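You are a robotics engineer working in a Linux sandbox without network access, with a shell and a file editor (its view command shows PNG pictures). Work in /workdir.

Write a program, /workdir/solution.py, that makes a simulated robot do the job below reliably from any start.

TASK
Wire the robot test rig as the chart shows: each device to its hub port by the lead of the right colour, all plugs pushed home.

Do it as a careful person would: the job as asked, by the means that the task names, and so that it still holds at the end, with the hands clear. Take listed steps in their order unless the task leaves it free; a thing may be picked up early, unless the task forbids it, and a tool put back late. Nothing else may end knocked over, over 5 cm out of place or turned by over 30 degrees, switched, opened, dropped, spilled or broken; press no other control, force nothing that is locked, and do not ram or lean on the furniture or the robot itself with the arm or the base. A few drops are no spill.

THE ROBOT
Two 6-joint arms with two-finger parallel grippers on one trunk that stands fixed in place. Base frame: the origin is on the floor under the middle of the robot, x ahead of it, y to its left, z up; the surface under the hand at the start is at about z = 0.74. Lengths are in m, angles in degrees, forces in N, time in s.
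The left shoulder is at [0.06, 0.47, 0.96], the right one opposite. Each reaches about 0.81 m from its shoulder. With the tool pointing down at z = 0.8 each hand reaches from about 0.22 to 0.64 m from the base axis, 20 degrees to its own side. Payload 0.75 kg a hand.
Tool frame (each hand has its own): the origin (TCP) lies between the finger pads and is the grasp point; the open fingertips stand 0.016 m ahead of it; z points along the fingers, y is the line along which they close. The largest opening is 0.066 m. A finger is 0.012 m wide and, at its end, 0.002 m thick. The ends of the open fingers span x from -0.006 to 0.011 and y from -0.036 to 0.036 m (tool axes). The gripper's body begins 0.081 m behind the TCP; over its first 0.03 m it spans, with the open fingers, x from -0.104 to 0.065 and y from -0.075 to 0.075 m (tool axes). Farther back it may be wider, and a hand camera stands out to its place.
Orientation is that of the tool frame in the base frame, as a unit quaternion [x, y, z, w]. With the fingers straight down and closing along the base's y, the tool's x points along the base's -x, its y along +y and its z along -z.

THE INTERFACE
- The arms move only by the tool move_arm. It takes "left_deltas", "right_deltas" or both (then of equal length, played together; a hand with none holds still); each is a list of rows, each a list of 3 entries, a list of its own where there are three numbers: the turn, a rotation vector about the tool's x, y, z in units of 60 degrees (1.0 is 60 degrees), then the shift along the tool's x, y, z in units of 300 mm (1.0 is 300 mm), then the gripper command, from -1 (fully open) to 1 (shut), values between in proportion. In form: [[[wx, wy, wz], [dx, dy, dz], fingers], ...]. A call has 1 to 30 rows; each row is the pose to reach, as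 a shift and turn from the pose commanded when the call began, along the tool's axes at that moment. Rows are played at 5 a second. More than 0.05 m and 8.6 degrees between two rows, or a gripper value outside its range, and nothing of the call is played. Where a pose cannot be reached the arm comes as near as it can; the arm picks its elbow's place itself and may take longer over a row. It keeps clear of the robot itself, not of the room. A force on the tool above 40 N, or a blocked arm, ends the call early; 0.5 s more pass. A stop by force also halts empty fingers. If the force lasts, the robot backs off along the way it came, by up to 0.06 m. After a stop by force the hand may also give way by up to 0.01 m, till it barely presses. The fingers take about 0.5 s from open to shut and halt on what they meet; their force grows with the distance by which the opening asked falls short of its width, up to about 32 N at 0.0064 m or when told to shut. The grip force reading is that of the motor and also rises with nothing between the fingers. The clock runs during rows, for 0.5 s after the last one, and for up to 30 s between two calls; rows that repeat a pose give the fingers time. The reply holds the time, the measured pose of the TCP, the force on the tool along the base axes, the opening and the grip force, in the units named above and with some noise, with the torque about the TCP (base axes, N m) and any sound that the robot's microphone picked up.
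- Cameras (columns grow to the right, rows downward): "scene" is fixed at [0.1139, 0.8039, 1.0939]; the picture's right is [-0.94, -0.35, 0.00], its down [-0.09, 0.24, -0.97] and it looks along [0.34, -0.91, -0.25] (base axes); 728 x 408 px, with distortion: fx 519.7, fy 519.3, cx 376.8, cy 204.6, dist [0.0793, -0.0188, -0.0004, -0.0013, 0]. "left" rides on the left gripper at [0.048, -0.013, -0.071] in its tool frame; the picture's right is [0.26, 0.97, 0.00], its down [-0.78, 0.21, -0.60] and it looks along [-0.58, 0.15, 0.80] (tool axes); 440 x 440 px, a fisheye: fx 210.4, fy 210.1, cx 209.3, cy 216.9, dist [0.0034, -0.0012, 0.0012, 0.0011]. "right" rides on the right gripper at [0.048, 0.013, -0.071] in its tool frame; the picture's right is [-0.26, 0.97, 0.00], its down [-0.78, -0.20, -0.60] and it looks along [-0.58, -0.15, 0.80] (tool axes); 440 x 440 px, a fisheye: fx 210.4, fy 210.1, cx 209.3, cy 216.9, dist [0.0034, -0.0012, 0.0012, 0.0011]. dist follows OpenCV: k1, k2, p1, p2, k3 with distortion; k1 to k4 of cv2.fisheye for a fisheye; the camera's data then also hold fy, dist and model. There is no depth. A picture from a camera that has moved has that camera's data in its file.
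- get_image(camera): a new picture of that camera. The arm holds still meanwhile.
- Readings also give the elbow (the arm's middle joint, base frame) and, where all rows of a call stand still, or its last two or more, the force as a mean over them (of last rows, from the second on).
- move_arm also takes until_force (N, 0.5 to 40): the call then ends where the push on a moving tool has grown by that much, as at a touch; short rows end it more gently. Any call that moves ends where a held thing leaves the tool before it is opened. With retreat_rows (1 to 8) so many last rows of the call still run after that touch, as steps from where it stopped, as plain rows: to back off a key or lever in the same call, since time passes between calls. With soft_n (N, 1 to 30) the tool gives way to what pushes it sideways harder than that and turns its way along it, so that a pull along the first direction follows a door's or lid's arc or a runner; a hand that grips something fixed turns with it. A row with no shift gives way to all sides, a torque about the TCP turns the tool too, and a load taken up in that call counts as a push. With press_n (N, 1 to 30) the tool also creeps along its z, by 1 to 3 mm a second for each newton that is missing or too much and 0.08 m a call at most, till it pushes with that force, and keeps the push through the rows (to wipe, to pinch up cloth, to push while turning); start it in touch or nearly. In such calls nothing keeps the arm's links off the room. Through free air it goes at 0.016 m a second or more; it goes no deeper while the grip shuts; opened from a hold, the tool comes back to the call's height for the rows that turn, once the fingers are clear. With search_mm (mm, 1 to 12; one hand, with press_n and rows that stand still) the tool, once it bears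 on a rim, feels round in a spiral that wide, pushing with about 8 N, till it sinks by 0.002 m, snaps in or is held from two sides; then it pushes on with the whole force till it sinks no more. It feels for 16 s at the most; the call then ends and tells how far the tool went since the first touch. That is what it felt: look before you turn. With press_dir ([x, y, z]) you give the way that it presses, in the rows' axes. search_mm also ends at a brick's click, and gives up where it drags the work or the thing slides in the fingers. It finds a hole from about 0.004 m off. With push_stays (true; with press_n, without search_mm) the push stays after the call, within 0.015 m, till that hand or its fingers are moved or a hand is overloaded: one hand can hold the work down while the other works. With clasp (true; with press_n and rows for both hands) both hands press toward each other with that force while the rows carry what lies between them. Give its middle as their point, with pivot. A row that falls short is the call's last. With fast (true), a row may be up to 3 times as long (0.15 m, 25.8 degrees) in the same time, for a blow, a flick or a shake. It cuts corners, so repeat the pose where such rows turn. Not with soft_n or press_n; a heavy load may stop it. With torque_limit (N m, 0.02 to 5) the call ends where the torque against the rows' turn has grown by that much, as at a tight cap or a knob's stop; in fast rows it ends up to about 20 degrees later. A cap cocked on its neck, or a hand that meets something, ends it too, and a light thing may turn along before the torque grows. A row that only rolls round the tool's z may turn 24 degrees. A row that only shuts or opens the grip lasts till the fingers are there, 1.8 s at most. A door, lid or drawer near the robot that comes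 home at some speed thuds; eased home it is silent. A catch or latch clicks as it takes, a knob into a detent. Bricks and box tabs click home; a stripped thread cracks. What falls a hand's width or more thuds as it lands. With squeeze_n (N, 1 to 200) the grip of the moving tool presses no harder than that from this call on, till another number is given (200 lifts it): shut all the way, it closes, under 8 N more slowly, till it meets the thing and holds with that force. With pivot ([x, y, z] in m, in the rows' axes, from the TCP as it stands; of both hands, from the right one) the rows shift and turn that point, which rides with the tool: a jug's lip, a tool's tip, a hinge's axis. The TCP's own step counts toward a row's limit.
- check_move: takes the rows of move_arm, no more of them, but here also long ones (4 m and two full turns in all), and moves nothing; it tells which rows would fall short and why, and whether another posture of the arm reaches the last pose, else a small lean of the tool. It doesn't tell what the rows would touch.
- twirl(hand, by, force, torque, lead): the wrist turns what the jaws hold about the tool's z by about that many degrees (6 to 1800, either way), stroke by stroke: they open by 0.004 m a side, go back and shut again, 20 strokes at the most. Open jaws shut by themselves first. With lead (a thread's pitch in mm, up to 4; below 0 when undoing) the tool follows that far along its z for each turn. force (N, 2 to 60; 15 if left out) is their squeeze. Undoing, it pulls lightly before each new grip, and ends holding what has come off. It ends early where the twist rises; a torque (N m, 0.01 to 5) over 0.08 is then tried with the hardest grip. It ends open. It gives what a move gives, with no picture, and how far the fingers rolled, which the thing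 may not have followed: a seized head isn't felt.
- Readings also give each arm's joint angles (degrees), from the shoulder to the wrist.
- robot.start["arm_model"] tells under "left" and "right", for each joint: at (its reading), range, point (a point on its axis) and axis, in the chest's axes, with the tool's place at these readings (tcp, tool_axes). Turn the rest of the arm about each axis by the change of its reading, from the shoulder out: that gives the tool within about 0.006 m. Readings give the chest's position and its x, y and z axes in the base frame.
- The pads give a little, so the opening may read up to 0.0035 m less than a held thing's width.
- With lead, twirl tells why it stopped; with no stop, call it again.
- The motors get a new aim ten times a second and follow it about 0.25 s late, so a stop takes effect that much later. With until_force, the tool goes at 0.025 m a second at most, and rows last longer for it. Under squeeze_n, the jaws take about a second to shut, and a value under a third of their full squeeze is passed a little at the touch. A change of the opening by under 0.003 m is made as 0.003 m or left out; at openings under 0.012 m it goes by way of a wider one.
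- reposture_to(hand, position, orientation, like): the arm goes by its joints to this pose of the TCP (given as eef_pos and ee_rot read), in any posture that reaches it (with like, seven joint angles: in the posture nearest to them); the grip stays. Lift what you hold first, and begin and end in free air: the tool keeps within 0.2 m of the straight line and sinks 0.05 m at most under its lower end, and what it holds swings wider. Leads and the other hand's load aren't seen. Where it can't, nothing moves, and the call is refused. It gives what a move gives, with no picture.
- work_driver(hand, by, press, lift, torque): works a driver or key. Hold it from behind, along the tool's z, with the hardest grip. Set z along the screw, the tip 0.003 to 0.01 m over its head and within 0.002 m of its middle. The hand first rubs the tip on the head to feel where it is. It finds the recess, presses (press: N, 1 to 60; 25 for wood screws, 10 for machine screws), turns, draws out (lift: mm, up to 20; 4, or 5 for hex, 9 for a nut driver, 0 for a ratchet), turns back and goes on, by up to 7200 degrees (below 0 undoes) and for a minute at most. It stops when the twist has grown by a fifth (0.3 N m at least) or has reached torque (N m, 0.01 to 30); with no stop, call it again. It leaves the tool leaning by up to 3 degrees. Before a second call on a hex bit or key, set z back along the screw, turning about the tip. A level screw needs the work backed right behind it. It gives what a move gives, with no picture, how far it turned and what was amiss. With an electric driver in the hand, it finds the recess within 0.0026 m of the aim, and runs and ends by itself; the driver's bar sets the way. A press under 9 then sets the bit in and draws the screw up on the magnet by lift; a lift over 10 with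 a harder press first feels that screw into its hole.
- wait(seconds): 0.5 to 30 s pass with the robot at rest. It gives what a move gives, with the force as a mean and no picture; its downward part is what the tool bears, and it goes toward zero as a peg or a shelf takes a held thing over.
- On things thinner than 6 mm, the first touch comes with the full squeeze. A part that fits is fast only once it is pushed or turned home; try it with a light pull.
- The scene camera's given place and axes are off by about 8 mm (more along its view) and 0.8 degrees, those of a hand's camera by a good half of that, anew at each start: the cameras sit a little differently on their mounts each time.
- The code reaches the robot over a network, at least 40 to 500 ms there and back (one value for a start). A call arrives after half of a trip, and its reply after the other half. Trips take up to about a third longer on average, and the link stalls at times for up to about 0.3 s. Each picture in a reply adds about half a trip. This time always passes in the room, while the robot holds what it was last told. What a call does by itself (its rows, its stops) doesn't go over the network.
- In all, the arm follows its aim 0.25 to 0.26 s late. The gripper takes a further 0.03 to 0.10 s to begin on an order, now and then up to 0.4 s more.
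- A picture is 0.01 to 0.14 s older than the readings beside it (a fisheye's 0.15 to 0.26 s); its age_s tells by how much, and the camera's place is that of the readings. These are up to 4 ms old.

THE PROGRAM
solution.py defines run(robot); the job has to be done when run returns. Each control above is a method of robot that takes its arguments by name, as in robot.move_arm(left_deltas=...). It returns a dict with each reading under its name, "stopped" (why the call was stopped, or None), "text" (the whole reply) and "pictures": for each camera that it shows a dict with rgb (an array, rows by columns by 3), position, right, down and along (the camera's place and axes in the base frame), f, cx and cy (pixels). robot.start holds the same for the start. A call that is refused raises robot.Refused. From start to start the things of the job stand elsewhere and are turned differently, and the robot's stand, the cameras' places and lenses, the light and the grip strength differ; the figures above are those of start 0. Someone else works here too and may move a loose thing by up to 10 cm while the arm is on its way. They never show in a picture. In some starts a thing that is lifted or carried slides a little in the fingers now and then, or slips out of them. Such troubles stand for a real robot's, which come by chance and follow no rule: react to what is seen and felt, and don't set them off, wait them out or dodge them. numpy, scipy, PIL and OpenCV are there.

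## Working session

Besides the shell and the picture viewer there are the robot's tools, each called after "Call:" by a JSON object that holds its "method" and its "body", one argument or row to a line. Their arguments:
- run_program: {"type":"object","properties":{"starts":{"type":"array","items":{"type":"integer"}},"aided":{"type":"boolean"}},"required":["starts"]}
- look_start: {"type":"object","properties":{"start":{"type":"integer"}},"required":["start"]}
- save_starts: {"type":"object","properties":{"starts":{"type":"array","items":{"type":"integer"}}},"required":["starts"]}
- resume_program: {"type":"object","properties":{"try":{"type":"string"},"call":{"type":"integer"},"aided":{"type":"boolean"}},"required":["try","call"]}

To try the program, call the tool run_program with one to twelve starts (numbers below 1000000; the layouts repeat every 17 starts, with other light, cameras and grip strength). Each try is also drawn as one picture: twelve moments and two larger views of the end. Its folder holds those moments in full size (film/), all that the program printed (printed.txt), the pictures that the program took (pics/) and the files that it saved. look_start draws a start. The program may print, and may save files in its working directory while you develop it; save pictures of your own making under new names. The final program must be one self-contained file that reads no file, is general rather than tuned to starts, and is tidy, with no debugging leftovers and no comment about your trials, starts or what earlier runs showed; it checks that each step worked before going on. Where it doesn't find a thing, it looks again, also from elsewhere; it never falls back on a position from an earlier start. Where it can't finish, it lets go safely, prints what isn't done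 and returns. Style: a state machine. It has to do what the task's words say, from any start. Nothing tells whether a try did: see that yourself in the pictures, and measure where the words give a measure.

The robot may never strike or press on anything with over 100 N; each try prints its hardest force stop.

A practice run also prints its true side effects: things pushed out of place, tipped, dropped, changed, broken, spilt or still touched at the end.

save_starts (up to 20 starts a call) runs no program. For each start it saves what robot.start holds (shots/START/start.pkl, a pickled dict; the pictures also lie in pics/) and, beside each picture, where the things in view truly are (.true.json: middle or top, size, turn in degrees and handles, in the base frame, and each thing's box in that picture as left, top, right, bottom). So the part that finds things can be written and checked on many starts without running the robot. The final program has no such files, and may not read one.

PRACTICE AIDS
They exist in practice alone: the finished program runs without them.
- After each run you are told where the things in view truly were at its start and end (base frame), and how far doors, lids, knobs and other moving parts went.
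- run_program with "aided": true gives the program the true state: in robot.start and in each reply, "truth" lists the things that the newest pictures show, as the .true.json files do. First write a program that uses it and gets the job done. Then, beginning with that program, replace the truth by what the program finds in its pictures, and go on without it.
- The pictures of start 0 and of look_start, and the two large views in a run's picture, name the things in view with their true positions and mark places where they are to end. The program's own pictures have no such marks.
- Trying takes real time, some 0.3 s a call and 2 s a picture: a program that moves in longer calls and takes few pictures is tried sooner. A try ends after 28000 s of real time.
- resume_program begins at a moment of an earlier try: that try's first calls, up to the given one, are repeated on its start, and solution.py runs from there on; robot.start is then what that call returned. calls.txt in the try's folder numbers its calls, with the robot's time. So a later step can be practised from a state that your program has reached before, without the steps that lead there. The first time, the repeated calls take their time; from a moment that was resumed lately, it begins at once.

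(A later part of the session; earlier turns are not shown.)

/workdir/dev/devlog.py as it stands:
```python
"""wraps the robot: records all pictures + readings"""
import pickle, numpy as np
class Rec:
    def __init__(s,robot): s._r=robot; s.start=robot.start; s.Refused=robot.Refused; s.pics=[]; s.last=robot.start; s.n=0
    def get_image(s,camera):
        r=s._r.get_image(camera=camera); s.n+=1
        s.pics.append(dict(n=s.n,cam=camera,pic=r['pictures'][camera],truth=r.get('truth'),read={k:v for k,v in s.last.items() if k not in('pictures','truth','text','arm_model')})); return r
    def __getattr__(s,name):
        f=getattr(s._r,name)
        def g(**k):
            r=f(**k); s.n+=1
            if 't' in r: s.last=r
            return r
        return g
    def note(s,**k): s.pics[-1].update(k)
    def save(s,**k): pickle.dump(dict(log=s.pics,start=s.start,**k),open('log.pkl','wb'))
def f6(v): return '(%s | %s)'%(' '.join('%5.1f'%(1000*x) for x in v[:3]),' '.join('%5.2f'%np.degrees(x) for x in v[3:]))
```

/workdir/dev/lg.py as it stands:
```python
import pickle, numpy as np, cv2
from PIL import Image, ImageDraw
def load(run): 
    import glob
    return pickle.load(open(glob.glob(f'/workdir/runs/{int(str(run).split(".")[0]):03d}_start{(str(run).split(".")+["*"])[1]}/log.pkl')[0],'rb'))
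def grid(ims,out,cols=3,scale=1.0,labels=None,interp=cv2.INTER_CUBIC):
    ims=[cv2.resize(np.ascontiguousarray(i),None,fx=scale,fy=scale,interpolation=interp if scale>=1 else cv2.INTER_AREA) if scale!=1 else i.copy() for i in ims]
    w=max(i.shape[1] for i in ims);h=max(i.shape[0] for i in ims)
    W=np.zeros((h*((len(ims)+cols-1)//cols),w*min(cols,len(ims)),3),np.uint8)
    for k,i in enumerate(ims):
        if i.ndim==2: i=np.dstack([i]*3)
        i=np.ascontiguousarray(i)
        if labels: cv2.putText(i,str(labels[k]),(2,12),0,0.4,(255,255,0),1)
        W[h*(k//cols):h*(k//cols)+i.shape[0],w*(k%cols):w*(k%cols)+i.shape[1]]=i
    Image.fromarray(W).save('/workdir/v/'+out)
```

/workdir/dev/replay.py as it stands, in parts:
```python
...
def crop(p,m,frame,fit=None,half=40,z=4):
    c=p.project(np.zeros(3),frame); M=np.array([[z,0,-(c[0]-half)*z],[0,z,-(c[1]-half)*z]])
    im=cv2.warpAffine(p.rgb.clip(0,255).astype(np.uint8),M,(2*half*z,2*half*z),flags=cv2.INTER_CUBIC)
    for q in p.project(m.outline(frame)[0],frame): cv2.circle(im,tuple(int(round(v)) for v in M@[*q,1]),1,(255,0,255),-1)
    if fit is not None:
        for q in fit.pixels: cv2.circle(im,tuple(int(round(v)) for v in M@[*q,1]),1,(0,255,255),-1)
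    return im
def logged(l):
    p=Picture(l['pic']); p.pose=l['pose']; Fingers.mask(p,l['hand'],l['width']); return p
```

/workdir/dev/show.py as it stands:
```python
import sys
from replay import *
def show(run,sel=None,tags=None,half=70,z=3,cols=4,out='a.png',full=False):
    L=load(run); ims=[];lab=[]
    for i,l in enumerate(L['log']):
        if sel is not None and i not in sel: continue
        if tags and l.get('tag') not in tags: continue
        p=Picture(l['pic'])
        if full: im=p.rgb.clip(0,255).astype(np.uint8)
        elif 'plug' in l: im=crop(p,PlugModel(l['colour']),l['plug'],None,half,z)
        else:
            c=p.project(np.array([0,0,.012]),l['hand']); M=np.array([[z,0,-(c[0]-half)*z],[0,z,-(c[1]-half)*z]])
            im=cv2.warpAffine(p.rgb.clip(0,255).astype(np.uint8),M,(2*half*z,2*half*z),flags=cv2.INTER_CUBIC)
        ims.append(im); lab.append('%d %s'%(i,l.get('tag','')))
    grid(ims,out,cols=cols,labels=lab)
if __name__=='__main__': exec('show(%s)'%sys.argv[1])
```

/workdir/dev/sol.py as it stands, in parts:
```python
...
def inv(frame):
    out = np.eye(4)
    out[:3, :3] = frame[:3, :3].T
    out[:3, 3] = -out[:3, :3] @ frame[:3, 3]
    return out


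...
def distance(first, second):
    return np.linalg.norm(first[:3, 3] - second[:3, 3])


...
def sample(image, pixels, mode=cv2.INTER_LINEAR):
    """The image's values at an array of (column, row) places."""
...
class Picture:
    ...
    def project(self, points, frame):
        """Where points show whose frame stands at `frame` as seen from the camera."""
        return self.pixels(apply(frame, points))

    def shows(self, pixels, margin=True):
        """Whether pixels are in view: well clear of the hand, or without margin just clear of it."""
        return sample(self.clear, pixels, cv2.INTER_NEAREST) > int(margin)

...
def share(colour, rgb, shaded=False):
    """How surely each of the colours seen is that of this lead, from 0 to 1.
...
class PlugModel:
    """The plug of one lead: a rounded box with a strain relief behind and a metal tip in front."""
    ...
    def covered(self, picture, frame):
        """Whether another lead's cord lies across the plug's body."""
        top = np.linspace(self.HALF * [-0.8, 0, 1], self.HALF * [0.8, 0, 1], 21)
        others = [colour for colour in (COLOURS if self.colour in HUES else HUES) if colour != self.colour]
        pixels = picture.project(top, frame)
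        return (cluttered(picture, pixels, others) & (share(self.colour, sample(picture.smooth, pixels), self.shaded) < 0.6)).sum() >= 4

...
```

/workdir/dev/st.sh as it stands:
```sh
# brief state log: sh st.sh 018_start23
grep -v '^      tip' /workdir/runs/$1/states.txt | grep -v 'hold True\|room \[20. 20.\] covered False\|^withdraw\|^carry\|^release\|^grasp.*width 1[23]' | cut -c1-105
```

```bash
cd /workdir/dev; sh st.sh 021_start29 | cut -c1-100 | head -150
```

```text
survey [c0-44 p0-19] [490.4  51.4 739.8]{'red': ['[365.8 237.8] 9', '[358.8 299.9] 8'], 'yellow': []
choose [c44-44 p20-19] 
search [c44-49 p20-21] yellow
choose [c49-49 p22-21] 
search [c49-51 p22-22] white
choose [c51-51 p23-22] yellow -> None lane 445 at [441.1 389.9] -10
approach [c51-53 p23-23] left pitch 15 roll 0 cost 1 at [442. 390.] -8 sock None
set_down [c62-64 p25-24] at [403.8 505.6] 35
choose [c68-68 p26-25] yellow -> None lane 390 at [432.1 328.6] -8
approach [c68-70 p26-26] left pitch 15 roll 0 cost 1 at [432.2 329.2] -13 sock None
set_down [c79-81 p28-27] at [344.4 522.8] 35
choose [c85-85 p29-28] 
search [c85-87 p29-29] yellow
choose [c87-87 p30-29] red -> None lane 285 at [358.8 299.9] 8
approach [c87-89 p30-30] left pitch 15 roll 0 cost 1 at [356.4 296.5] 9 sock None
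set_down [c98-100 p32-31] at [305.7 345.4] 33
choose [c104-104 p33-32] red -> None lane 230 at [365.5 234.8] 10
approach [c104-106 p33-33] left pitch 15 roll 0 cost 1 at [366.2 235.4] 9 sock None
set_down [c115-117 p35-34] at [305.4 290.3] 35
choose [c121-121 p36-35] white -> None lane 35 at [426.5  75.3] 25
approach [c121-123 p36-36] left pitch 15 roll 0 cost 1 at [426.3  75.6] 25 sock None
set_down [c132-134 p38-37] at [398.6  96. ] 35
choose [c138-138 p39-38] blue -> None lane 445 at [ 408.7 -293.3] 27
approach [c138-141 p39-39] right pitch 15 roll 0 cost 1 at [ 409.8 -294.4] 26 sock None
set_down [c150-152 p41-40] at [ 402.8 -401.7] -15
choose [c156-156 p42-41] blue -> None lane 390 at [ 381.2 -237.4] 24
approach [c156-158 p42-42] right pitch 15 roll 0 cost 1 at [ 381.9 -238.9] 27 sock None
set_down [c167-169 p44-43] at [ 385.3 -347.4] -14
choose [c173-173 p45-44] black -> None lane 285 at [ 353.4 -148.1] -32
approach [c173-175 p45-45] right pitch 15 roll 0 cost 1 at [ 355.  -148.2] -32 sock None
set_down [c184-186 p47-46] at [ 378.  -287.8] -35
choose [c190-190 p48-47] black -> None lane 230 at [393.1 -99.8] 20
approach [c190-192 p48-48] right pitch 15 roll 0 cost 1 at [ 394.1 -100.4] 21 sock None
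set_down [c201-203 p50-49] at [ 397.9 -185.2] -10
choose [c207-207 p51-50] orange -> 3 lane -inf at [361.3   2.3] 27
approach [c207-209 p51-51] right pitch 15 roll 0 cost 1 at [360.7   2.9] 25 sock 3
enter [c220-225 p54-53] [2.7 0.5 0.2]
    ! 228 None snap [-18.5  -1.3  -4.1]
push [c225-229 p54-53] 
choose [c234-234 p55-54] orange -> 9 lane -inf at [335.8  59.5] 21
approach [c234-237 p55-55] left pitch 20 roll 0 cost 14 at [335.8  59.5] 21 sock 9
      off [-0.3 -7.2 -8.5] [66. 52. 58. -5. 67. 32.]
tug [c237-245 p56-55] width 0.0
choose [c249-249 p57-56] 
search [c249-270 p57-64] orange
choose [c270-270 p65-64] yellow -> None lane 390 at [338.4  57. ] 68
approach [c270-272 p65-65] left pitch 15 roll 0 cost 1 at [338.4  57. ] 68 sock None
choose [c272-272 p66-65] orange -> 9 lane -inf at [338.5  55.4] 66
approach [c272-274 p66-66] left pitch 20 roll 0 cost 14 at [337.9  55.6] 67 sock 9
    hold False (  1.8   0.0   0.8 |  0.00 -0.33  0.00) -> (  1.8   0.0   0.8 |  0.00 -0.33  0.00) 12
set_down [c283-285 p68-67] at [362.  -17.5] 35
choose [c289-289 p69-68] white -> None lane 90 at [369.  97.] 51
approach [c289-291 p69-69] left pitch 15 roll 0 cost 1 at [368.1  95.6] 53 sock None
set_down [c300-302 p71-70] at [301.3 145.4] 35
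choose [c306-306 p72-71] 
search [c306-308 p72-72] orange
choose [c308-308 p73-72] orange -> 9 lane -inf at [361.2  12.4] 35
approach [c308-310 p73-73] left pitch 20 roll 0 cost 14 at [357.4   9.4] 32 sock 9
      room [11. 20.] covered True
grasp [c310-310 p74-73] width 36.1
tug [c310-318 p74-73] width 2.8
set_down [c318-320 p74-73] at [367.5 -27.6] 18
choose [c324-324 p75-74] white -> None lane 90 at [294.7 111.8] 72
approach [c324-327 p75-75] left pitch 15 roll 0 cost 1 at [295.4 109.8] 73 sock None
set_down [c336-338 p77-76] at [301.2 164.2] 35
choose [c342-342 p78-77] white -> None lane 35 at [393.2  56.2] 64
approach [c342-346 p78-79] left pitch 15 roll 0 cost 1 at [405.3  68.5] 42 sock None
set_down [c355-357 p81-80] at [343.2  91.2] 35
choose [c361-361 p82-81] orange -> 9 lane -inf at [330.1  32.6] 53
approach [c361-363 p82-82] left pitch 20 roll 0 cost 14 at [329.4  32.8] 56 sock 9
      room [10. 20.] covered False
grasp [c363-363 p83-82] width 35.8
tug [c363-371 p83-82] width 3.1
set_down [c371-373 p83-82] at [337.3 -46.5] 29
choose [c377-377 p84-83] 
search [c377-379 p84-84] orange
choose [c379-379 p85-84] white -> None lane 90 at [287.9  80.9] 63
approach [c379-382 p85-85] left pitch 15 roll 0 cost 1 at [288.7  80.1] 64 sock None
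set_down [c391-393 p87-86] at [305.2 146.8] 35
choose [c397-397 p88-87] 
search [c397-399 p88-88] orange
choose [c399-399 p89-88] white -> None lane 35 at [358.2  44.3] 56
approach [c399-401 p89-89] left pitch 15 roll 0 cost 1 at [356.6  43.4] 55 sock None
set_down [c410-412 p91-90] at [374.4  90.4] 35
    ! 414 None rip [ 0.4  0.1 -2. ]
choose [c416-416 p92-91] 
search [c416-419 p92-92] orange
choose [c419-419 p93-92] yellow -> None lane 390 at [ 491.2 -151.6] 176
approach [c419-421 p93-93] 
choose [c421-421 p94-93] orange -> 9 lane -inf at [423.  -31.8] 137
approach [c421-423 p94-94] 
tug [c423-429 p95-94] width 6.2
set_down [c429-431 p95-94] at [375.6 -58.7] 65
choose [c435-435 p96-95] orange -> 9 lane -inf at [372.9 -57.1] 66
approach [c435-437 p96-96] right pitch 20 roll 20 cost 25 at [372.5 -56.5] 67 sock 9
enter [c448-452 p99-98] [ 2.3  0.3 -0.2]
    ! 454 None snap [-14.3  -1.3  -0.7]
push [c452-455 p99-98] 
choose [c460-460 p100-99] black -> 11 lane -inf at [ 396.8 -185.4] -9
approach [c460-462 p100-100] right pitch 15 roll 0 cost 1 at [ 397.1 -185.9] -8 sock 11
enter [c473-478 p103-102] [ 3.2  0.2 -0.3]
    ! 480 None snap [-13.8  -1.5  -0.8]
push [c478-481 p103-102] 
choose [c486-486 p104-103] black -> 5 lane -inf at [ 375.8 -287.7] -31
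approach [c486-490 p104-105] right pitch 15 roll 0 cost 1 at [ 378.9 -277.3] -69 sock 5
enter [c501-505 p108-107] [ 2.7  0.2 -0.3]
    ! 508 None snap [-18.1   2.2  -1.7]
push [c505-509 p108-107] 
choose [c514-514 p109-108] blue -> 10 lane -inf at [ 384.9 -346.7] -14
approach [c514-516 p109-109] right pitch 15 roll 10 cost 12 at [ 384.7 -347. ] -15 sock 10
enter [c527-531 p112-111] [ 2.3 -0.4 -0.1]
    ! 534 None snap [-21.6  -3.1  -1.7]
push [c531-535 p112-111] 
choose [c540-540 p113-112] blue -> 4 lane -inf at [ 370.5 -239.3] -70
approach [c540-542 p113-113] right pitch 15 roll 0 cost 1 at [ 369.8 -239.6] -72 sock 4
      room [10. 20.] covered False
grasp [c542-542 p114-113] width 35.8
      off [ 8.3 -5.  -2.9] [ 48.  34. 102.  -7.  46. 122.]
tug [c542-549 p114-113] width 5.3
set_down [c549-551 p114-113] at [ 394.3 -184.8] -35
choose [c555-555 p115-114] blue -> 4 lane -inf at [ 391.1 -186.7] -39
approach [c555-557 p115-115] right pitch 15 roll 0 cost 1 at [ 391.2 -186.9] -39 sock 4
enter [c568-572 p118-117] [ 3.   0.6 -0.2]
    ! 574 None snap [-13.8  -1.1  -2.5]
push [c572-575 p118-117] 
choose [c580-580 p119-118] white -> 2 lane -inf at [303.3 127.5] 74
approach [c580-583 p119-119] left pitch 15 roll 0 cost 1 at [303.2 125.5] 74 sock 2
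enter [c594-598 p122-121] [2.7 0.2 0. ]
    ! 601 None snap [-20.5   2.4  -1.7]
push [c598-602 p122-121] 
choose [c607-607 p123-122] white -> 8 lane -inf at [461.7  50.4] 10
approach [c607-609 p123-123] 
tug [c609-617 p124-123] width 2.2
set_down [c617-619 p124-123] at [403.5  70.2] 26
choose [c623-623 p125-124] white -> 8 lane -inf at [434.6  66.7] 22
approach [c623-626 p125-125] left pitch 15 roll 0 cost 1 at [432.3  65. ] 19 sock 8
enter [c637-643 p128-127] [-23.5   0.3  -1. ]
set_down [c643-645 p128-127] at [391.1  84.8] 34
choose [c649-649 p129-128] white -> 8 lane -inf at [411.5  92.7] 52
approach [c649-651 p129-129] left pitch 15 roll 0 cost 1 at [409.5  92.8] 43 sock 8
enter [c662-666 p132-131] [ 3.4 -0.   1.5]
push [c666-672 p132-131] 
set_down [c672-674 p132-131] at [378.5 108.5] 35
choose [c678-678 p133-132] white -> 8 lane -inf at [390.  111.7] 68
approach [c678-680 p133-133] left pitch 15 roll 0 cost 1 at [388.2 113.1] 60 sock 8
    hold False (  0.2   0.0   0.4 |  0.00  0.48  0.00) -> (  0.2   0.0   0.4 |  0.00  0.48  0.00) 12
set_down [c689-691 p135-134] at [415.2  90.8] 35
choose [c695-695 p136-135] white -> 8 lane -inf at [414.9  91.1] 32
approach [c695-697 p136-136] left pitch 15 roll 0 cost 1 at [414.8  92.3] 29 sock 8
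enter [c708-712 p139-138] [ 3.4 -0.3  1.4]
```

```bash
cd /workdir/dev; grep -h -B3 -A3 "! [0-9]* [^N]" /workdir/runs/021_start{28,31,32,33}/states.txt | cut -c1-150; tail -32 /workdir/runs/021_start31/states.txt | cut -c1-170
```

```text
approach [c96-98 p29-29] left pitch 15 roll 0 cost 1 at [373.5 113. ] 6 sock None
      room [20. 10.] covered False
grasp [c98-98 p30-29] width 36.0
    ! 104 stopped in row 1 (left hand): the force on the tool passed its limit a None [ 1.5 -1.2  0.2]
tug [c98-105 p30-29] width 2.6
set_down [c105-107 p30-29] at [333.9 191.7] 35
withdraw [c107-111 p30-30] 
--
withdraw [c91-95 p28-28] 
choose [c95-95 p29-28] black -> None lane 230 at [ 421.4 -204. ] -11
approach [c95-97 p29-29] right pitch 15 roll 0 cost 1 at [ 421.4 -204. ] -11 sock None
    ! 104 stopped in row 10 (right hand): the force on the tool passed its limit None [ 0.2 -0.6  2.4]
tug [c97-104 p30-29] width 1.8
set_down [c104-106 p30-29] at [ 381.7 -286.3] -35
withdraw [c106-110 p30-30] 
--
      tip [ 4.   1.  -0.6] [-5.8  6.2  2.5] 22.2
      tip [ 4.1 -0.1 -0.7] [-3.9  4.9  4. ] 12.8
      tip [ 5.  -0.  -0.8] [-30.   18.    8.1] 12.8
    ! 614 stopped in row 5 (left hand): the force on the tool passed its limit a None [-1.6  1.5  7.2]
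      tip [ 4.8 -0.5 -0.7] [-1.6  1.5  7.2] 12.8
      tip [ 5.9 -0.3 -1.5] [-32.1   8.5  12.5] 12.8
retake [c604-615 p120-120] 
--
approach [c472-475 p90-90] left pitch 15 roll 0 cost 1 at [389.8 346.6] 66 sock 1
      room [20. 10.] covered False
grasp [c475-475 p91-90] width 35.8
    ! 481 stopped in row 1 (left hand): the force on the tool passed its limit a None [-0.6  0.1  0.4]
tug [c475-482 p91-90] width 2.2
set_down [c482-484 p91-90] at [336.1 324.4] 35
withdraw [c484-488 p91-91] 
--
approach [c455-457 p86-86] right pitch 15 roll 0 cost 1 at [ 409.8 -262.7] -59 sock 4
      room [10. 20.] covered False
grasp [c457-457 p87-86] width 35.6
    ! 463 stopped in row 1 (right hand): the force on the tool passed its limit  None [-1.2  0.   0.6]
tug [c457-464 p87-86] width 2.4
set_down [c464-466 p87-86] at [ 350.8 -230.4] -35
withdraw [c466-470 p87-87] 
      tip [-13.1   1.9  43.3] [ 5.8 -7.2 -1.8] 22.0
      tip [-0.9  0.2 27.2] [-5.6  5.6  0.7] 22.0
      tip [ 2.1 -0.8 11.6] [-3.4  3.4  0. ] 22.0
      tip [ 5.  -0.3  2.9] [-6.5  7.1  1.6] 22.0
      tip [ 7.7 -0.9  0.6] [-6.4  6.   1. ] 22.0
      tip [ 7.8 -0.9  0.6] [-6.7  5.9  4.2] 13.0
      tip [ 8.3 -0.3  0.6] [-21.9   9.5   4.4] 13.0
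      tip [8.7 0.1 0.6] [-29.   10.    4.2] 12.8
      tip [8.9 0.4 0.2] [-37.5  11.5   3.8] 12.8
retake [c576-586 p112-112] 
release [c586-591 p113-113] 
choose [c591-591 p114-113] 
inspect [c591-604 p114-119] [0, 1, 2, 3, 4, 5, 6, 7, 8, 9, 10, 11] doubted [(7, np.float64(0.004859707732847218))]
choose [c604-604 p120-119] 
      tip [-210.9 -460.9   48. ] [ 4.3  1.  -0.6] 66.0
      tip [-9.6  2.5 48. ] [-5.9  5.5 -0.2] 22.2
      tip [-1.6  0.4 23.5] [-5.5  5.2  1.5] 22.2
      tip [ 3.7 -2.2 12.8] [-2.7  2.4  1.1] 22.2
      tip [3.  1.3 2.3] [-4.7  4.8  1.5] 22.2
      tip [ 4.   1.  -0.6] [-5.8  6.2  2.5] 22.2
      tip [ 4.1 -0.1 -0.7] [-3.9  4.9  4. ] 12.8
      tip [ 5.  -0.  -0.8] [-30.   18.    8.1] 12.8
    ! 614 stopped in row 5 (left hand): the force on the tool passed its limit a None [-1.6  1.5  7.2]
      tip [ 4.8 -0.5 -0.7] [-1.6  1.5  7.2] 12.8
      tip [ 5.9 -0.3 -1.5] [-32.1   8.5  12.5] 12.8
retake [c604-615 p120-120] 
release [c615-620 p121-121] 
choose [c620-620 p122-121] 
inspect [c620-635 p122-128] [0, 1, 2, 3, 4, 5, 6, 7, 8, 9, 10, 11] doubted []
choose [c635-635 p129-128] 
finish [c635-636 p129-128] 
report [c636-636 p129-128] 
```

```bash
cd /workdir/dev; python3 show.py "'21.29',[13,55,56,65,67,68,73,82,88,89,90,91],full=True,cols=4"
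```

```text
(no output)
```

View /workdir/v/a.png

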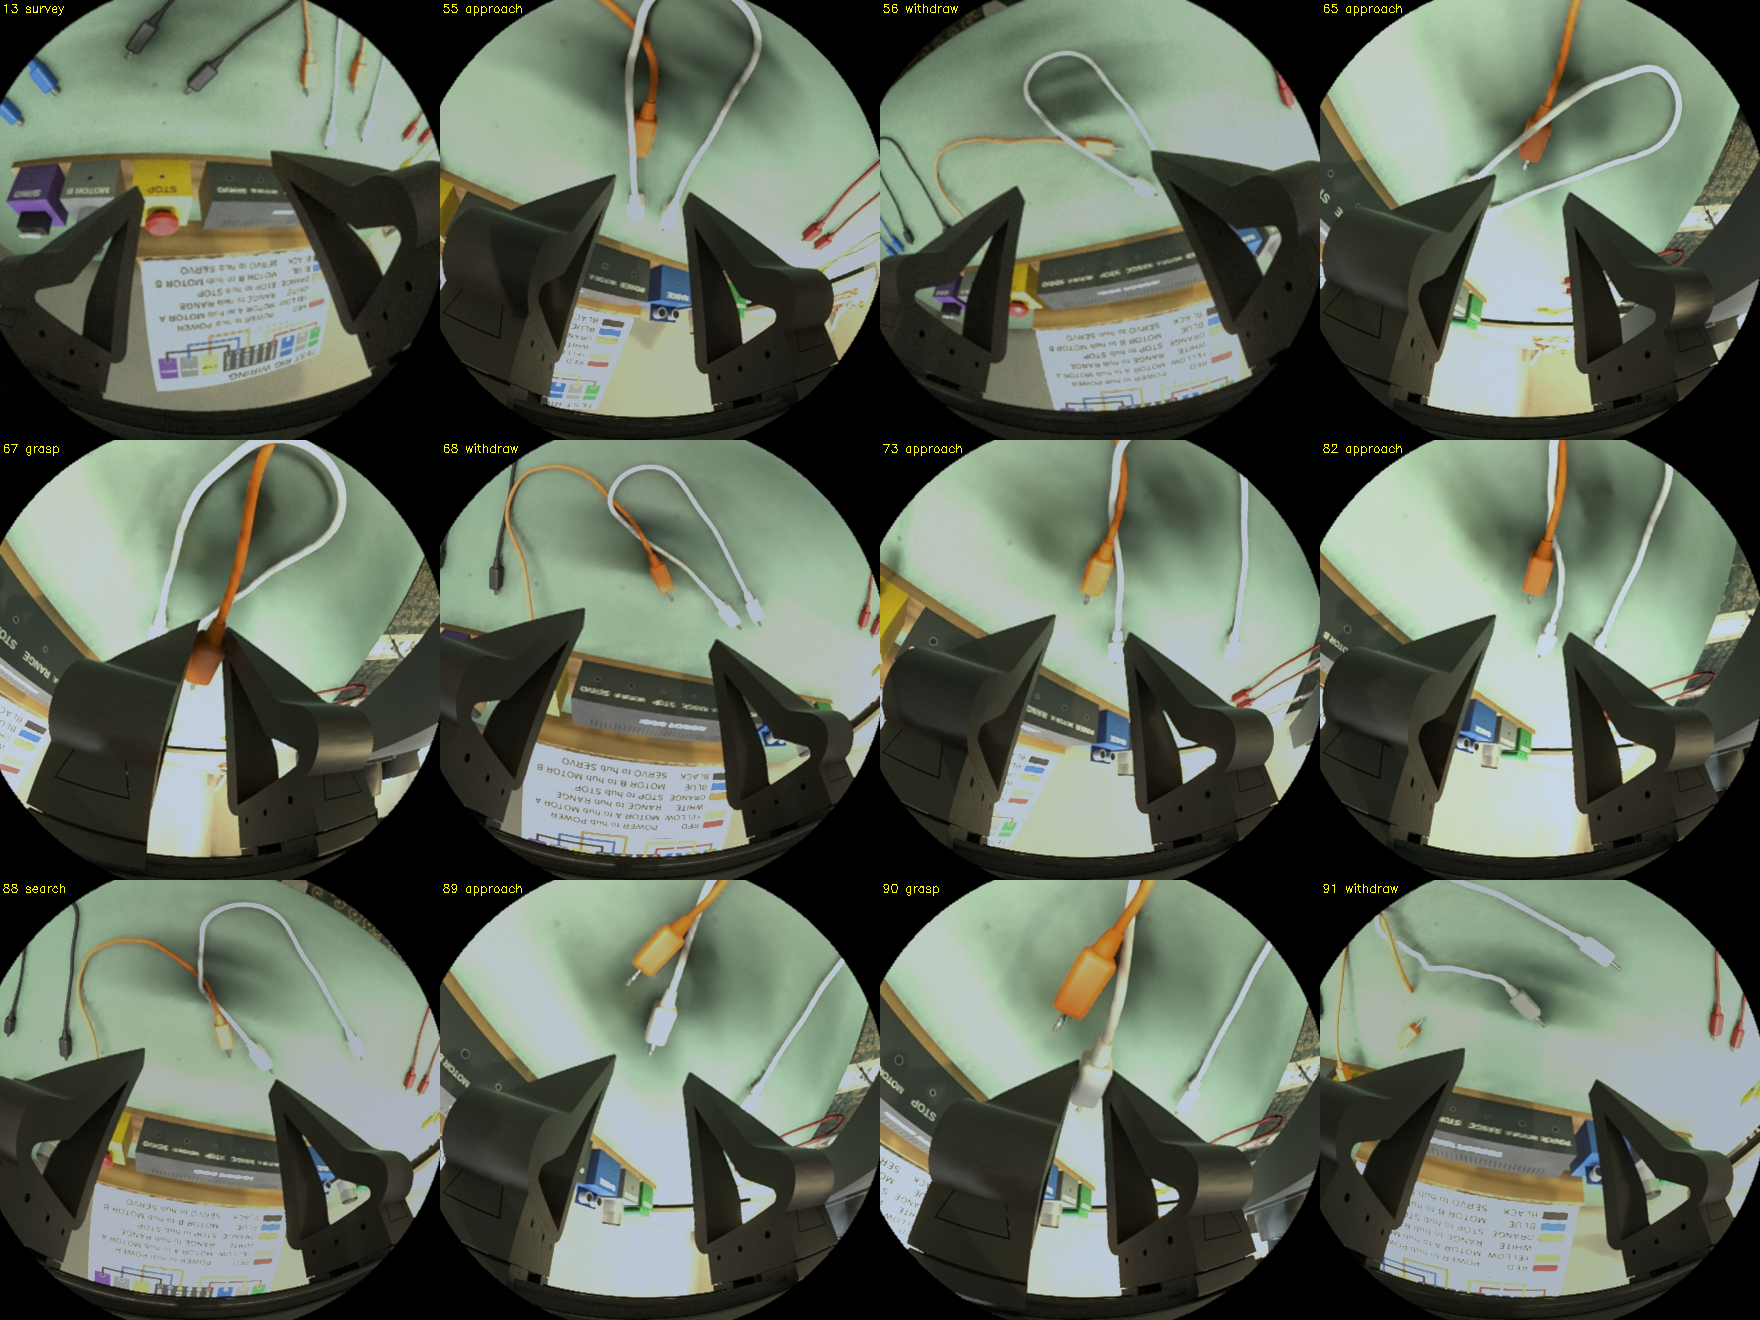

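```bash
cd /workdir/dev; python3 t_insp.py 21 | head -20; cp /workdir/v/a.png /workdir/v/b.png; cat > t_cov.py <<'E'
from replay import *
import glob,os,sys
np.set_printoptions(precision=1,suppress=True,linewidth=200)
out=[]
for d in sorted(glob.glob('/workdir/runs/0[1-9][0-9]_start*')):
    n,st=os.path.basename(d).split('_start'); n=int(n)
    if n<17 or n==19 or not os.path.exists(d+'/log.pkl'): continue
    L=load('%d.%s'%(n,st))
    for i,l in enumerate(L['log']):
        if l.get('tag')!='approach' or not l.get('found'): continue
        col=l['colour']; c=[P for P in l['found'].get(col,[]) if distance(P,l['target'])<.035]
        if not c: continue
        p=logged(l); m=PlugModel(col,True); fr=inv(p.pose)@min(c,key=lambda P:distance(P,l['target']))
        top=np.stack([np.linspace(m.HALF*[-0.85,y,1],m.HALF*[0.85,y,1],23) for y in(-.5,0,.5)]); px=p.project(top,fr)
        own=share(col,sample(p.smooth,px),True)
        k=((own<.3)&p.shows(px)).sum(1)
        out.append((k.min(),k,'%d.%s %d %s %s'%(n,st,i,k,int(PlugModel(col).covered(p,fr))),crop(p,m,fr,None,36,3)))
out.sort(key=lambda o:-o[0]-.01*o[1].sum()); print(len(out),collections.Counter(o[0] for o in out))
sel=out[:24]+[o for o in out[24:] if o[2].endswith(' 1')][:8]
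grid([o[3] for o in sel],'a.png',cols=8,labels=[o[2] for o in sel])
E
python3 t_cov.py
```

```text
21 29 207 1 yellow -2.4 21 0.18 [-120.1  -49.1  155.4]
21 29 210 9 orange -1.7 14 0.25 [-118.6  -51.4  153.7]
21 29 212 5 black -2.8 26 0.82 [-114.8   62.4  158.6]
21 30 97 1 yellow -1.7 33 0.56 [-119.8  -51.5  167.5]
21 31 107 6 red -3.4 20 0.41 [-140.5  -21.9  155. ]
21 31 107 7 yellow -3.1 10 0.24 [-140.5   18.1  155. ]
21 31 116 7 yellow -4.9 31 0.35 [-140.7  -15.9  149.8]
21 31 125 7 yellow -1.9 37 0.23 [-140.7  -17.1  151.3]
21 32 99 7 yellow -2.4 13 0.48 [-114.7  -45.4  152.1]
21 32 101 11 black -1.6 21 0.37 [-139.4  -17.7  147.9]
red 18 [-3.4 -0.9 -0.8 -0.4 -0.2]
yellow 16 [-4.9 -2.7 -0.7 -0.4 -0.3]
white 16 [-1.3 -1.  -0.6 -0.3 -0.2]
orange 16 [-1.7 -1.2 -0.8 -0.3 -0.1]
blue 18 [-1.2 -1.  -0.7 -0.4 -0.1]
black 16 [-2.8 -1.5 -1.  -0.5 -0. ]
491 Counter({np.int64(0): 487, np.int64(17): 1, np.int64(5): 1, np.int64(4): 1, np.int64(2): 1})
```

View /workdir/v/a.png

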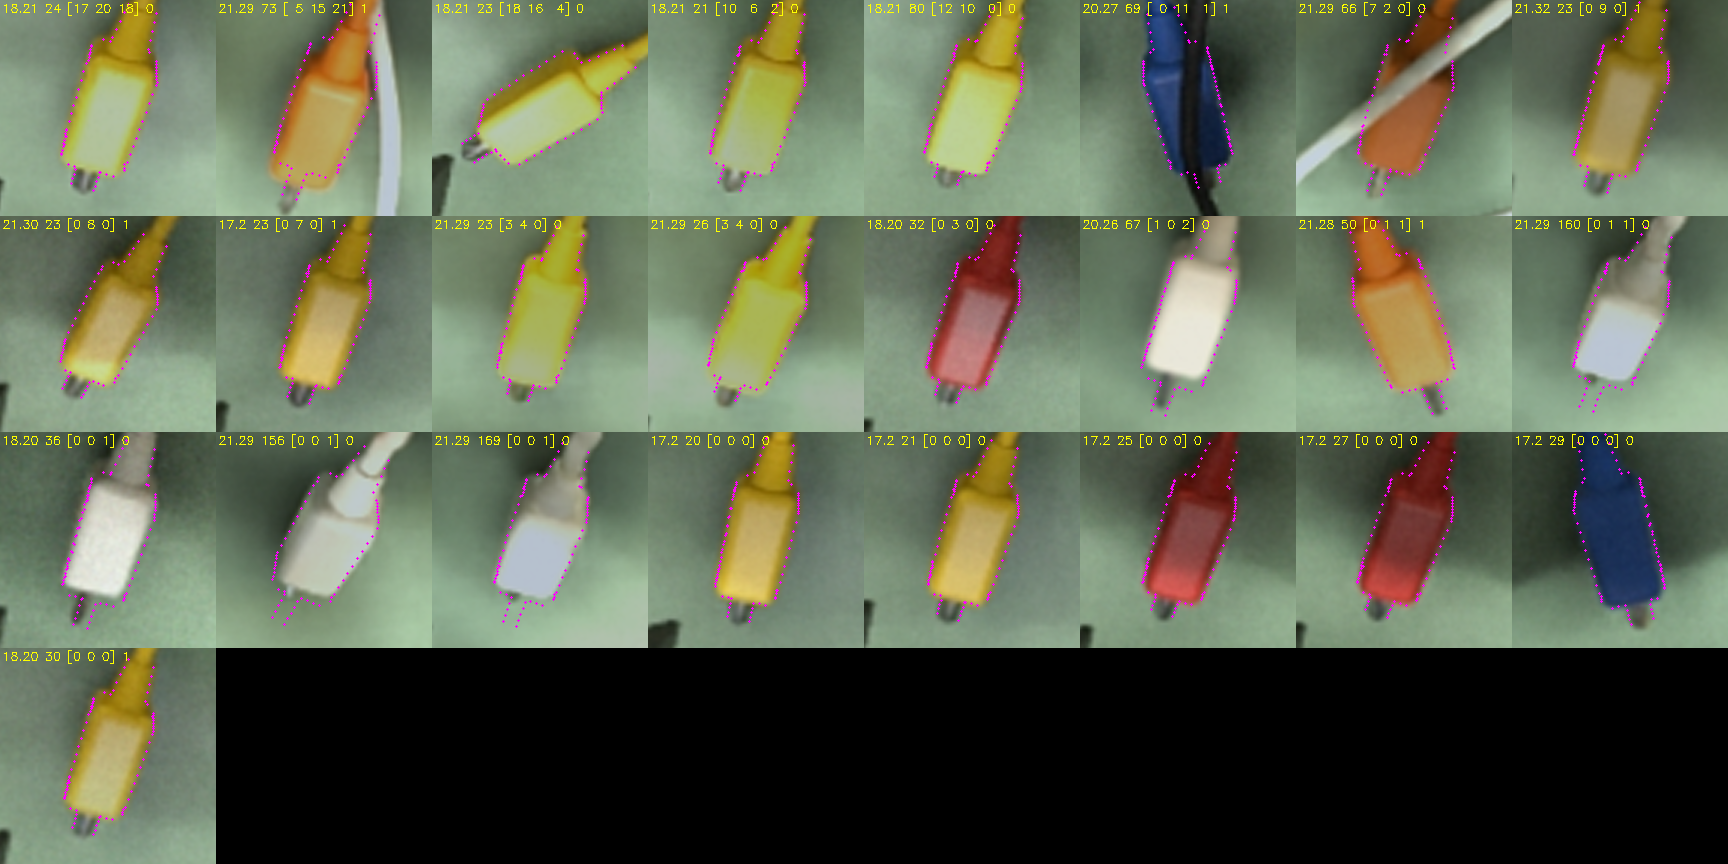

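View /workdir/v/b.png

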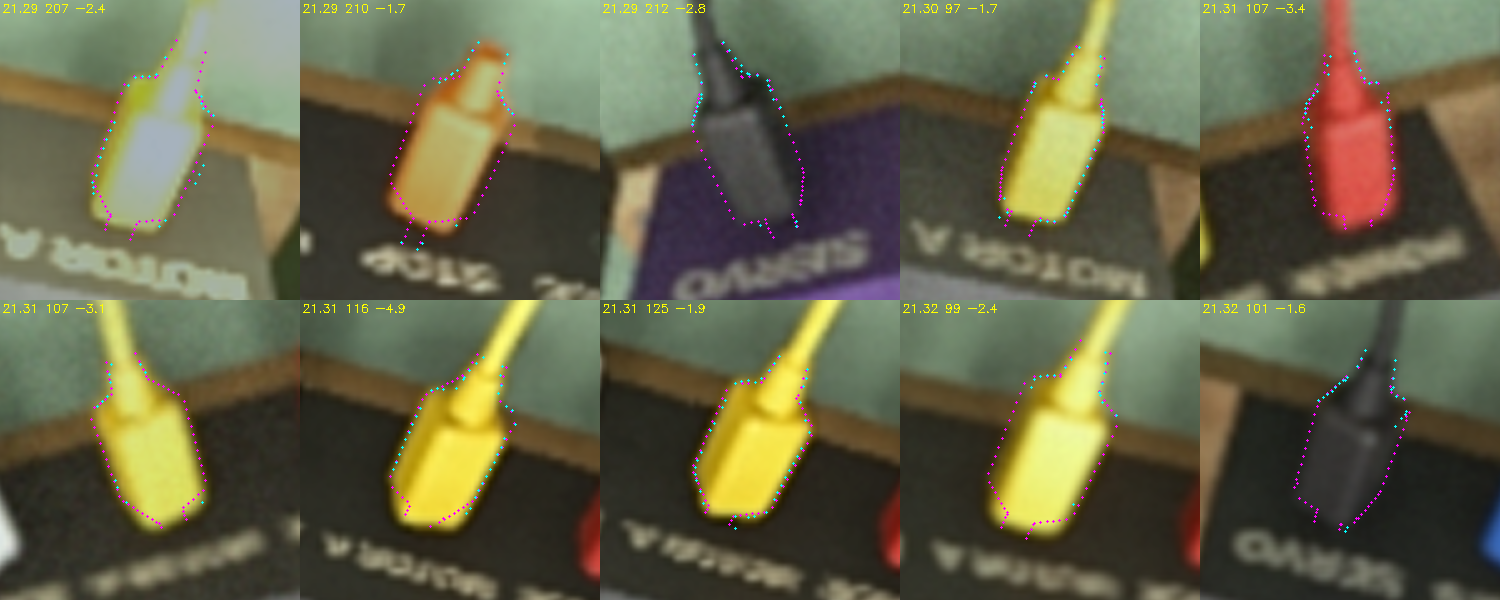

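```bash
cd /workdir/dev; cat t_mv.py; python3 t_mv.py 21.29 234 249; python3 t_mv.py 21.29 408 416; python3 t_mv.py 21.28 98 107;  python3 t_mv.py 21.31 97 106
```

```text
from replay import *
import sys
L=load(sys.argv[1]); a,b=map(int,sys.argv[2:4]); np.set_printoptions(precision=1,suppress=True,linewidth=200)
for m in L['moves']:
    if a<=m['call']<=b: print(m['call'],m['state'],m['n'],m['pose'][:3,3]*1000,'err',f6(np.r_[m['pose'][:3,3]-m['target'][:3,3],to_six(m['pose']@inv(m['target']))[3:]]) if 'target' in m else '',m['force'],m['way'].astype(int),'lag',f6(to_six(m['lag']))[:20],round(m['width']*1000,1))
235 approach 13 [ 300.5 -418.9  962. ] err (  0.5   1.1   2.0 |  0.96 -0.08  0.07) [ 3.8  1.6 -0.7] [-1 -1  1  1  1 -1] lag ( -0.1  -1.1  -1.4 | 65.8
236 approach 15 [330.9  65.8 807.2] err ( -2.1   7.3  -1.3 |  1.47 -0.06 -0.05) [-0.7  4.1  1.5] [ 1  1  1 -1 -1  1] lag ( -1.5   1.6  -1.7 | 35.8
238 tug 15 [301.7 413.8 960.9] err (  1.7  -6.2   0.9 | -1.39  0.37  0.50) [ 0.1 -1.4 -3. ] [-1 -1 -1  1  1 -1] lag ( -1.3  -6.0  -3.3 | 35.8
239 tug 19 [305.5  39.  795.6] err ( -0.3  -7.2  -8.5 | -1.79 -0.25  0.05) [-3.8 -6.2  0.9] [ 1  1  1 -1 -1 -1] lag (  0.4  -2.2   0.5 | 17.9
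240 tug 1 [307.1  47.7 806.2] err (  1.3   1.5   2.1 |  0.22 -0.11  0.05) [-0.9 -0.5 -2.1] [-1 -1 -1  1 -1 -1] lag (  0.0   0.0   0.0 | 17.9
241 tug 4 [306.   48.3 774.9] err (  0.3   2.1   0.8 |  0.29  0.01 -0.13) [0.6 0.  1.5] [ 1  1  1  1 -1  1] lag (  2.1  -0.4   1.9 | 17.9
242 tug 2 [306.5  47.1 765.1] err (  0.7   0.9   2.1 |  0.27 -0.36 -0.07) [-0.5  0.6  2.9] [ 1  1  1  1 -1  1] lag (  3.7  -2.0   2.6 | 17.9
243 tug 1 [304.8  45.1 756.9] err ( -1.0  -1.1  -0.1 | -0.38  0.16 -0.09) [-3.4 -5.6  5.3] [-1  1  1  1 -1  1] lag (  5.0  -2.3   4.6 | 17.6
244 tug 1 [304.8  45.4 756.9] err ( -1.0  -0.8   2.9 | -0.30  0.29  0.18) [ -6.7 -13.8  10.6] [-1  1  1  1 -1  1] lag (  3.5  -1.9   4.6 | 17.4
245 tug 1 [304.6  46.9 757. ] err  [-4.1 -6.5 12.7] [-1  1  1  1 -1  1] lag (  2.5  -1.7   7.6 | 0.0
246 withdraw 1 [303.9  46.9 756.9] err  [1.8 1.3 1.2] [-1  1  1  1 -1  1] lag (  2.5  -1.7   7.6 | 22.1
247 withdraw 5 [304.5  48.  824.4] err (  0.6   1.1  -5.6 |  0.50 -0.27 -0.19) [-0.7 -1.8 -2. ] [-1 -1 -1  1  1 -1] lag (  2.5  -1.7   7.6 | 22.1
248 withdraw 7 [303.8  48.5 865.1] err ( -0.6   0.5   0.1 |  0.28  0.21  0.12) [-3.3 -6.5 -0.5] [ 1  1 -1 -1  1  1] lag (  3.1  -2.4   1.9 | 66.1
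408 grasp 1 [354.1  41.9 758.9] err  [-1.2  3.3  6.7] [ 1  1  1  1 -1  1] lag (  0.3  -1.0  -3.5 | 12.9
409 grasp 4 [354.8  41.4 804.6] err (  0.7  -0.5  -4.3 |  0.60  0.13 -0.03) [ 0.2 -0.5 -3.8] [ 1 -1 -1  1  1 -1] lag (  0.3  -1.0  -3.5 | 12.9
411 set_down 6 [370.7  90.7 778.4] err (  0.0   1.0   5.7 | -0.55  0.49 -0.30) [ 1.1 -0.6  1. ] [-1  1  1 -1 -1  1] lag ( -0.8  -0.0  -7.6 | 12.9
412 set_down 4 [372.5  89.  765.7] err (  1.8  -0.7   5.0 | -0.20 -0.48  0.15) [-2.2  5.3  7.1] [ 1  1 -1 -1 -1  1] lag (  1.1  -0.8  -2.2 | 12.9
413 withdraw 1 [371.5  89.3 762.2] err  [-0.9 -0.4 -0.7] [ 1  1 -1 -1 -1  1] lag (  3.3   0.9   2.3 | 21.8
414 withdraw 5 [368.8  90.6 820.6] err ( -2.7   1.3  -9.4 |  0.58  0.45  0.23) [ 0.4  0.1 -2. ] [ 1 -1 -1  1  1 -1] lag (  3.3   0.9   2.3 | 21.8
415 withdraw 8 [367.7  90.6 864.5] err ( -1.1   0.0  -0.5 | -0.13  0.82 -0.07) [ 1.1 -2.8 -2.6] [-1 -1  1  1 -1 -1] lag ( -0.4  -1.7  -6.5 | 66.1
99 tug 6 [294.3 109.1 806.7] err (  1.5  -3.7   1.1 | -0.70 -0.42  0.03) [ 0.3 -0.9  2.4] [ 1  1  1 -1 -1  1] lag ( -2.2  -3.5  -1.6 | 18.0
100 tug 4 [293.2 112.2 775.9] err (  0.3  -0.7   0.3 | -0.08  0.23 -0.09) [ 0.4 -1.   1.6] [-1  1  1 -1 -1  1] lag (  0.1  -0.1  -0.7 | 18.0
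101 tug 2 [292.6 114.1 764.3] err ( -0.2   1.2  -0.2 |  0.00 -0.01  0.02) [ 0.3 -0.6  1.9] [ 1  1  1 -1 -1  1] lag (  0.6   0.5  -0.4 | 18.0
102 tug 1 [293.6 113.5 759.8] err (  0.8   0.6   1.2 |  0.22 -0.15  0.03) [-2.2  3.4  2.5] [ 1  1 -1 -1 -1  1] lag (  0.2  -0.6  -0.6 | 18.0
103 tug 1 [293.3 112.8 758.9] err (  0.5  -0.1   3.3 |  0.00 -0.00  0.01) [-2.6  8.7 10.7] [ 1  1 -1  1 -1  1] lag (  0.9  -1.4   0.5 | 17.4
104 tug 1 [293.4 112.3 759.1] err  [ 1.5 -1.2  0.2] [ 1  1 -1  1 -1  1] lag (  1.7  -1.3   3.8 | 9.1
105 tug 6 [268.6 117.6 759.1] err (  0.2  -0.2  -4.5 | -0.37 -0.12  0.34) [ 4.1 -3.8  0.5] [ 1 -1  1 -1 -1  1] lag (  1.7  -1.3   3.8 | 2.6
106 set_down 12 [269.4 144.6 771.4] err (  0.1   0.4  -0.7 |  0.06  0.23 -0.17) [-1.1 -1.   2.7] [-1  1  1 -1 -1  1] lag (  1.6  -1.2  -0.7 | 2.6
107 set_down 3 [267.8 145.4 760.3] err ( -1.5   1.1   0.2 |  0.34  0.45 -0.06) [0.1 1.2 2.3] [ 1  1  1 -1 -1  1] lag (  1.8  -1.4  -1.4 | 2.6
98 tug 4 [ 398.3 -197.   804.1] err (  2.4   2.1   0.5 |  0.03 -0.42 -0.02) [0.9 0.7 2.1] [-1  1  1 -1 -1  1] lag ( -3.4   2.9  -2.3 | 17.6
99 tug 4 [ 396.3 -198.8  774.2] err (  0.4   0.3   0.6 |  0.06  0.03 -0.03) [1.6 0.7 1.6] [-1  1  1 -1 -1  1] lag ( -1.4   0.5  -2.0 | 17.6
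100 tug 2 [ 396.2 -198.4  764. ] err (  0.3   0.7   1.4 |  0.28  0.01  0.09) [0.1 1.8 3.4] [-1  1  1 -1 -1  1] lag ( -0.9   0.0  -1.5 | 17.6
101 tug 1 [ 396.3 -198.1  759.5] err (  0.4   1.0   2.8 |  0.25 -0.34 -0.03) [-1.9 -1.8  8.3] [ 1  1  1 -1 -1  1] lag ( -0.5  -0.7  -0.1 | 17.6
102 tug 1 [ 396.7 -198.2  757.9] err (  0.8   1.0   4.2 |  0.35 -0.47  0.09) [-4.3 -0.8 16.7] [-1  1  1 -1 -1  1] lag (  0.0  -1.8   2.7 | 18.0
103 tug 1 [ 397.8 -199.7  757.8] err  [-4.6 -4.8 16.4] [-1  1  1 -1 -1  1] lag (  1.2  -3.0   6.8 | 2.0
104 tug 9 [ 351.1 -191.5  759.1] err (  4.4  -1.8  -2.6 | -0.05 -0.19 -0.51) [ 0.2 -0.6  2.4] [ 1 -1  1 -1 -1  1] lag (  1.2  -3.0   6.8 | 1.8
105 set_down 9 [ 356.2 -272.5  762.2] err ( -3.3  -1.7  -7.9 | -0.14  0.91  0.26) [0.7 1.  1.4] [-1  1  1 -1 -1  1] lag (  1.2  -3.0   6.8 | 1.8
106 set_down 2 [ 360.1 -271.1  758.4] err (  0.5  -0.3   0.3 | -0.31 -0.03  0.01) [-1.8 -2.1  2. ] [ 1  1 -1 -1 -1  1] lag ( -1.4   0.4  -0.9 | 1.8
```

```bash
cd /workdir/dev; grep -n "" /workdir/runs/021_start29/states.txt | sed -n '/c607-607/,$p' | grep -v "withdraw\|choose\|approach\|carry\|room \[20. 20" | cut -c1-130 | head -70; python3 show.py "'21.29',[125,126,127,129,130,131,137,138],full=True,cols=4"
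```

```text
264:tug [c609-617 p124-123] width 2.2
265:set_down [c617-619 p124-123] at [403.5  70.2] 26
270:    hold True (  1.7   0.0   1.0 |  0.00 -0.20  0.00) -> (  1.9   1.1   1.8 | -0.04  0.03 -0.09) 12.9 [(88,)]
271:grasp [c626-635 p126-126] width 12.9
272:    hold True (  1.9   1.1   1.8 | -0.04  0.03 -0.09) -> (  1.8   1.1   1.9 | -0.05 -0.05 -0.05) 12.9 [(89,)]
274:enter [c637-643 p128-127] [-23.5   0.3  -1. ]
275:set_down [c643-645 p128-127] at [391.1  84.8] 34
280:    hold True (  0.5   0.0   0.3 |  0.00  0.45  0.00) -> ( -2.8   0.5   0.4 |  0.02  0.88 -0.67) 12.9 [(83,)]
281:grasp [c651-660 p130-130] width 12.9
282:    hold True ( -2.8   0.5   0.4 |  0.02  0.88 -0.67) -> ( -3.1   0.3   0.5 | -0.02  0.88 -0.47) 12.9 [(83,)]
284:enter [c662-666 p132-131] [ 3.4 -0.   1.5]
285:      tip [ 4.9 -0.1  1.4] [-13.4   2.3   3. ] 12.9
286:      tip [ 6.7 -0.3  0.9] [-20.    4.    0.4] 12.9
287:      tip [ 7.1 -0.4  0.8] [-27.1   7.4   2.2] 12.9
288:      tip [ 8.2 -0.3  0.2] [-30.7   9.7   2.3] 12.9
289:      tip [ 8.8 -0.   0.1] [-31.3   6.9   0.7] 12.9
290:      tip [-24.7   1.1  -1.3] [ 4.6 -5.6 -2.3] 12.9
291:push [c666-672 p132-131] 
292:set_down [c672-674 p132-131] at [378.5 108.5] 35
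297:    hold False (  0.2   0.0   0.4 |  0.00  0.48  0.00) -> (  0.2   0.0   0.4 |  0.00  0.48  0.00) 12.9 [(80,)]
298:grasp [c680-689 p134-134] width 12.9
299:set_down [c689-691 p135-134] at [415.2  90.8] 35
304:    hold True (  0.4   0.0  -0.5 |  0.00  0.19  0.00) -> ( -2.3   0.3  -0.4 |  0.08  0.50 -0.58) 12.9 [(85,)]
305:grasp [c697-706 p137-137] width 12.9
306:    hold True ( -2.3   0.3  -0.4 |  0.08  0.50 -0.58) -> ( -2.8   0.1  -0.3 |  0.00  0.51 -0.70) 12.9 [(86,)]
308:enter [c708-712 p139-138] [ 3.4 -0.3  1.4]
309:      tip [ 6.9 -0.5  0.9] [-11.2   0.7  -0.2] 12.9
310:      tip [ 7.7 -0.8  0.8] [-24.1   6.5   3.3] 12.9
311:      tip [ 8.1 -0.9  0.7] [-28.8   9.7   3. ] 12.9
312:      tip [ 8.6 -1.1  0.4] [-27.3   3.9   4.1] 12.9
313:      tip [ 9.1 -0.9  0.3] [-29.1   3.2   2.5] 12.9
314:      tip [-24.3   1.6  -1.6] [ 4.8 -4.9 -2.1] 12.9
315:push [c712-718 p139-138] 
316:set_down [c718-720 p139-138] at [379.2 102.9] 35
321:    hold True (  2.5   0.0  -0.1 |  0.00 -0.28  0.00) -> ( -0.2   0.6   0.1 |  0.06  0.02 -0.54) 12.9 [(82,)]
322:grasp [c726-735 p141-141] width 12.9
323:    hold True ( -0.2   0.6   0.1 |  0.06  0.02 -0.54) -> ( -0.7   0.5   0.2 |  0.05 -0.01 -0.45) 12.9 [(82,)]
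325:enter [c737-741 p143-142] [4.1 0.1 1.6]
326:      tip [5.7 0.2 1.4] [-14.6   3.3   2.9] 12.9
327:      tip [6.6 0.  1.3] [-22.9   7.4   2.8] 12.9
328:      tip [ 6.8 -0.   1.1] [-27.    7.9   3.3] 12.9
329:      tip [ 7.7 -0.3  0.3] [-30.8   8.4   2.9] 12.9
330:      tip [8.5 0.  0.1] [-30.4   6.2   2. ] 12.9
331:      tip [-23.9   1.4  -1. ] [ 4.6 -5.6 -2.4] 12.9
332:push [c741-747 p143-142] 
333:set_down [c747-749 p143-142] at [414.3  72.8] 35
338:    hold True (  1.3   0.0  -0.1 |  0.00 -0.05  0.00) -> ( -1.1   0.6   0.0 |  0.03  0.31 -0.46) 12.9 [(82,)]
339:grasp [c755-764 p145-145] width 12.9
340:    hold True ( -1.1   0.6   0.0 |  0.03  0.31 -0.46) -> ( -1.2   0.4   0.1 |  0.04  0.46 -0.86) 12.9 [(82,)]
342:enter [c766-770 p147-146] [4.  0.2 1.7]
343:      tip [5.6 0.  1.2] [-16.7   4.6   0.7] 12.9
344:      tip [ 6.8 -0.3  1.1] [-21.2   6.1   0.8] 12.9
345:      tip [ 7.1 -0.5  1. ] [-27.5   8.1   3. ] 12.9
346:      tip [ 7.3 -0.4  0.9] [-28.7   5.3   3. ] 12.9
347:      tip [ 7.6 -0.3  0.7] [-32.4   6.1   2. ] 12.9
348:      tip [-24.8   2.5  -1.7] [ 4.1 -5.5 -2.2] 12.9
349:push [c770-776 p147-146] 
350:set_down [c776-778 p147-146] at [383.   99.3] 33
355:    hold True ( -0.4   0.0   0.5 |  0.00  0.08  0.00) -> ( -1.5   1.0   0.6 |  0.01  0.74 -0.41) 12.9 [(80,)]
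356:grasp [c784-793 p149-149] width 12.9
357:    hold True ( -1.5   1.0   0.6 |  0.01  0.74 -0.41) -> ( -1.5   0.5   0.3 |  0.02  0.87 -0.68) 12.9 [(80,)]
359:enter [c795-799 p151-150] [5.  0.1 1.9]
360:      tip [6.3 0.1 1.2] [-20.    8.3   3.8] 12.9
361:      tip [ 7.2 -0.   1. ] [-21.7   8.7   2.3] 12.9
362:      tip [7.5 0.  0.9] [-28.8   9.5   2.9] 12.9
363:      tip [ 7.6 -0.   0.7] [-29.4   5.4   4.7] 12.9
364:      tip [ 8.1 -0.   0.4] [-34.7   9.    2.2] 12.9
365:      tip [-24.9   0.7  -1.1] [ 4.3 -5.8 -3. ] 12.9
366:push [c799-805 p151-150] 
367:set_down [c805-807 p151-150] at [414.9  85.5] 35
```

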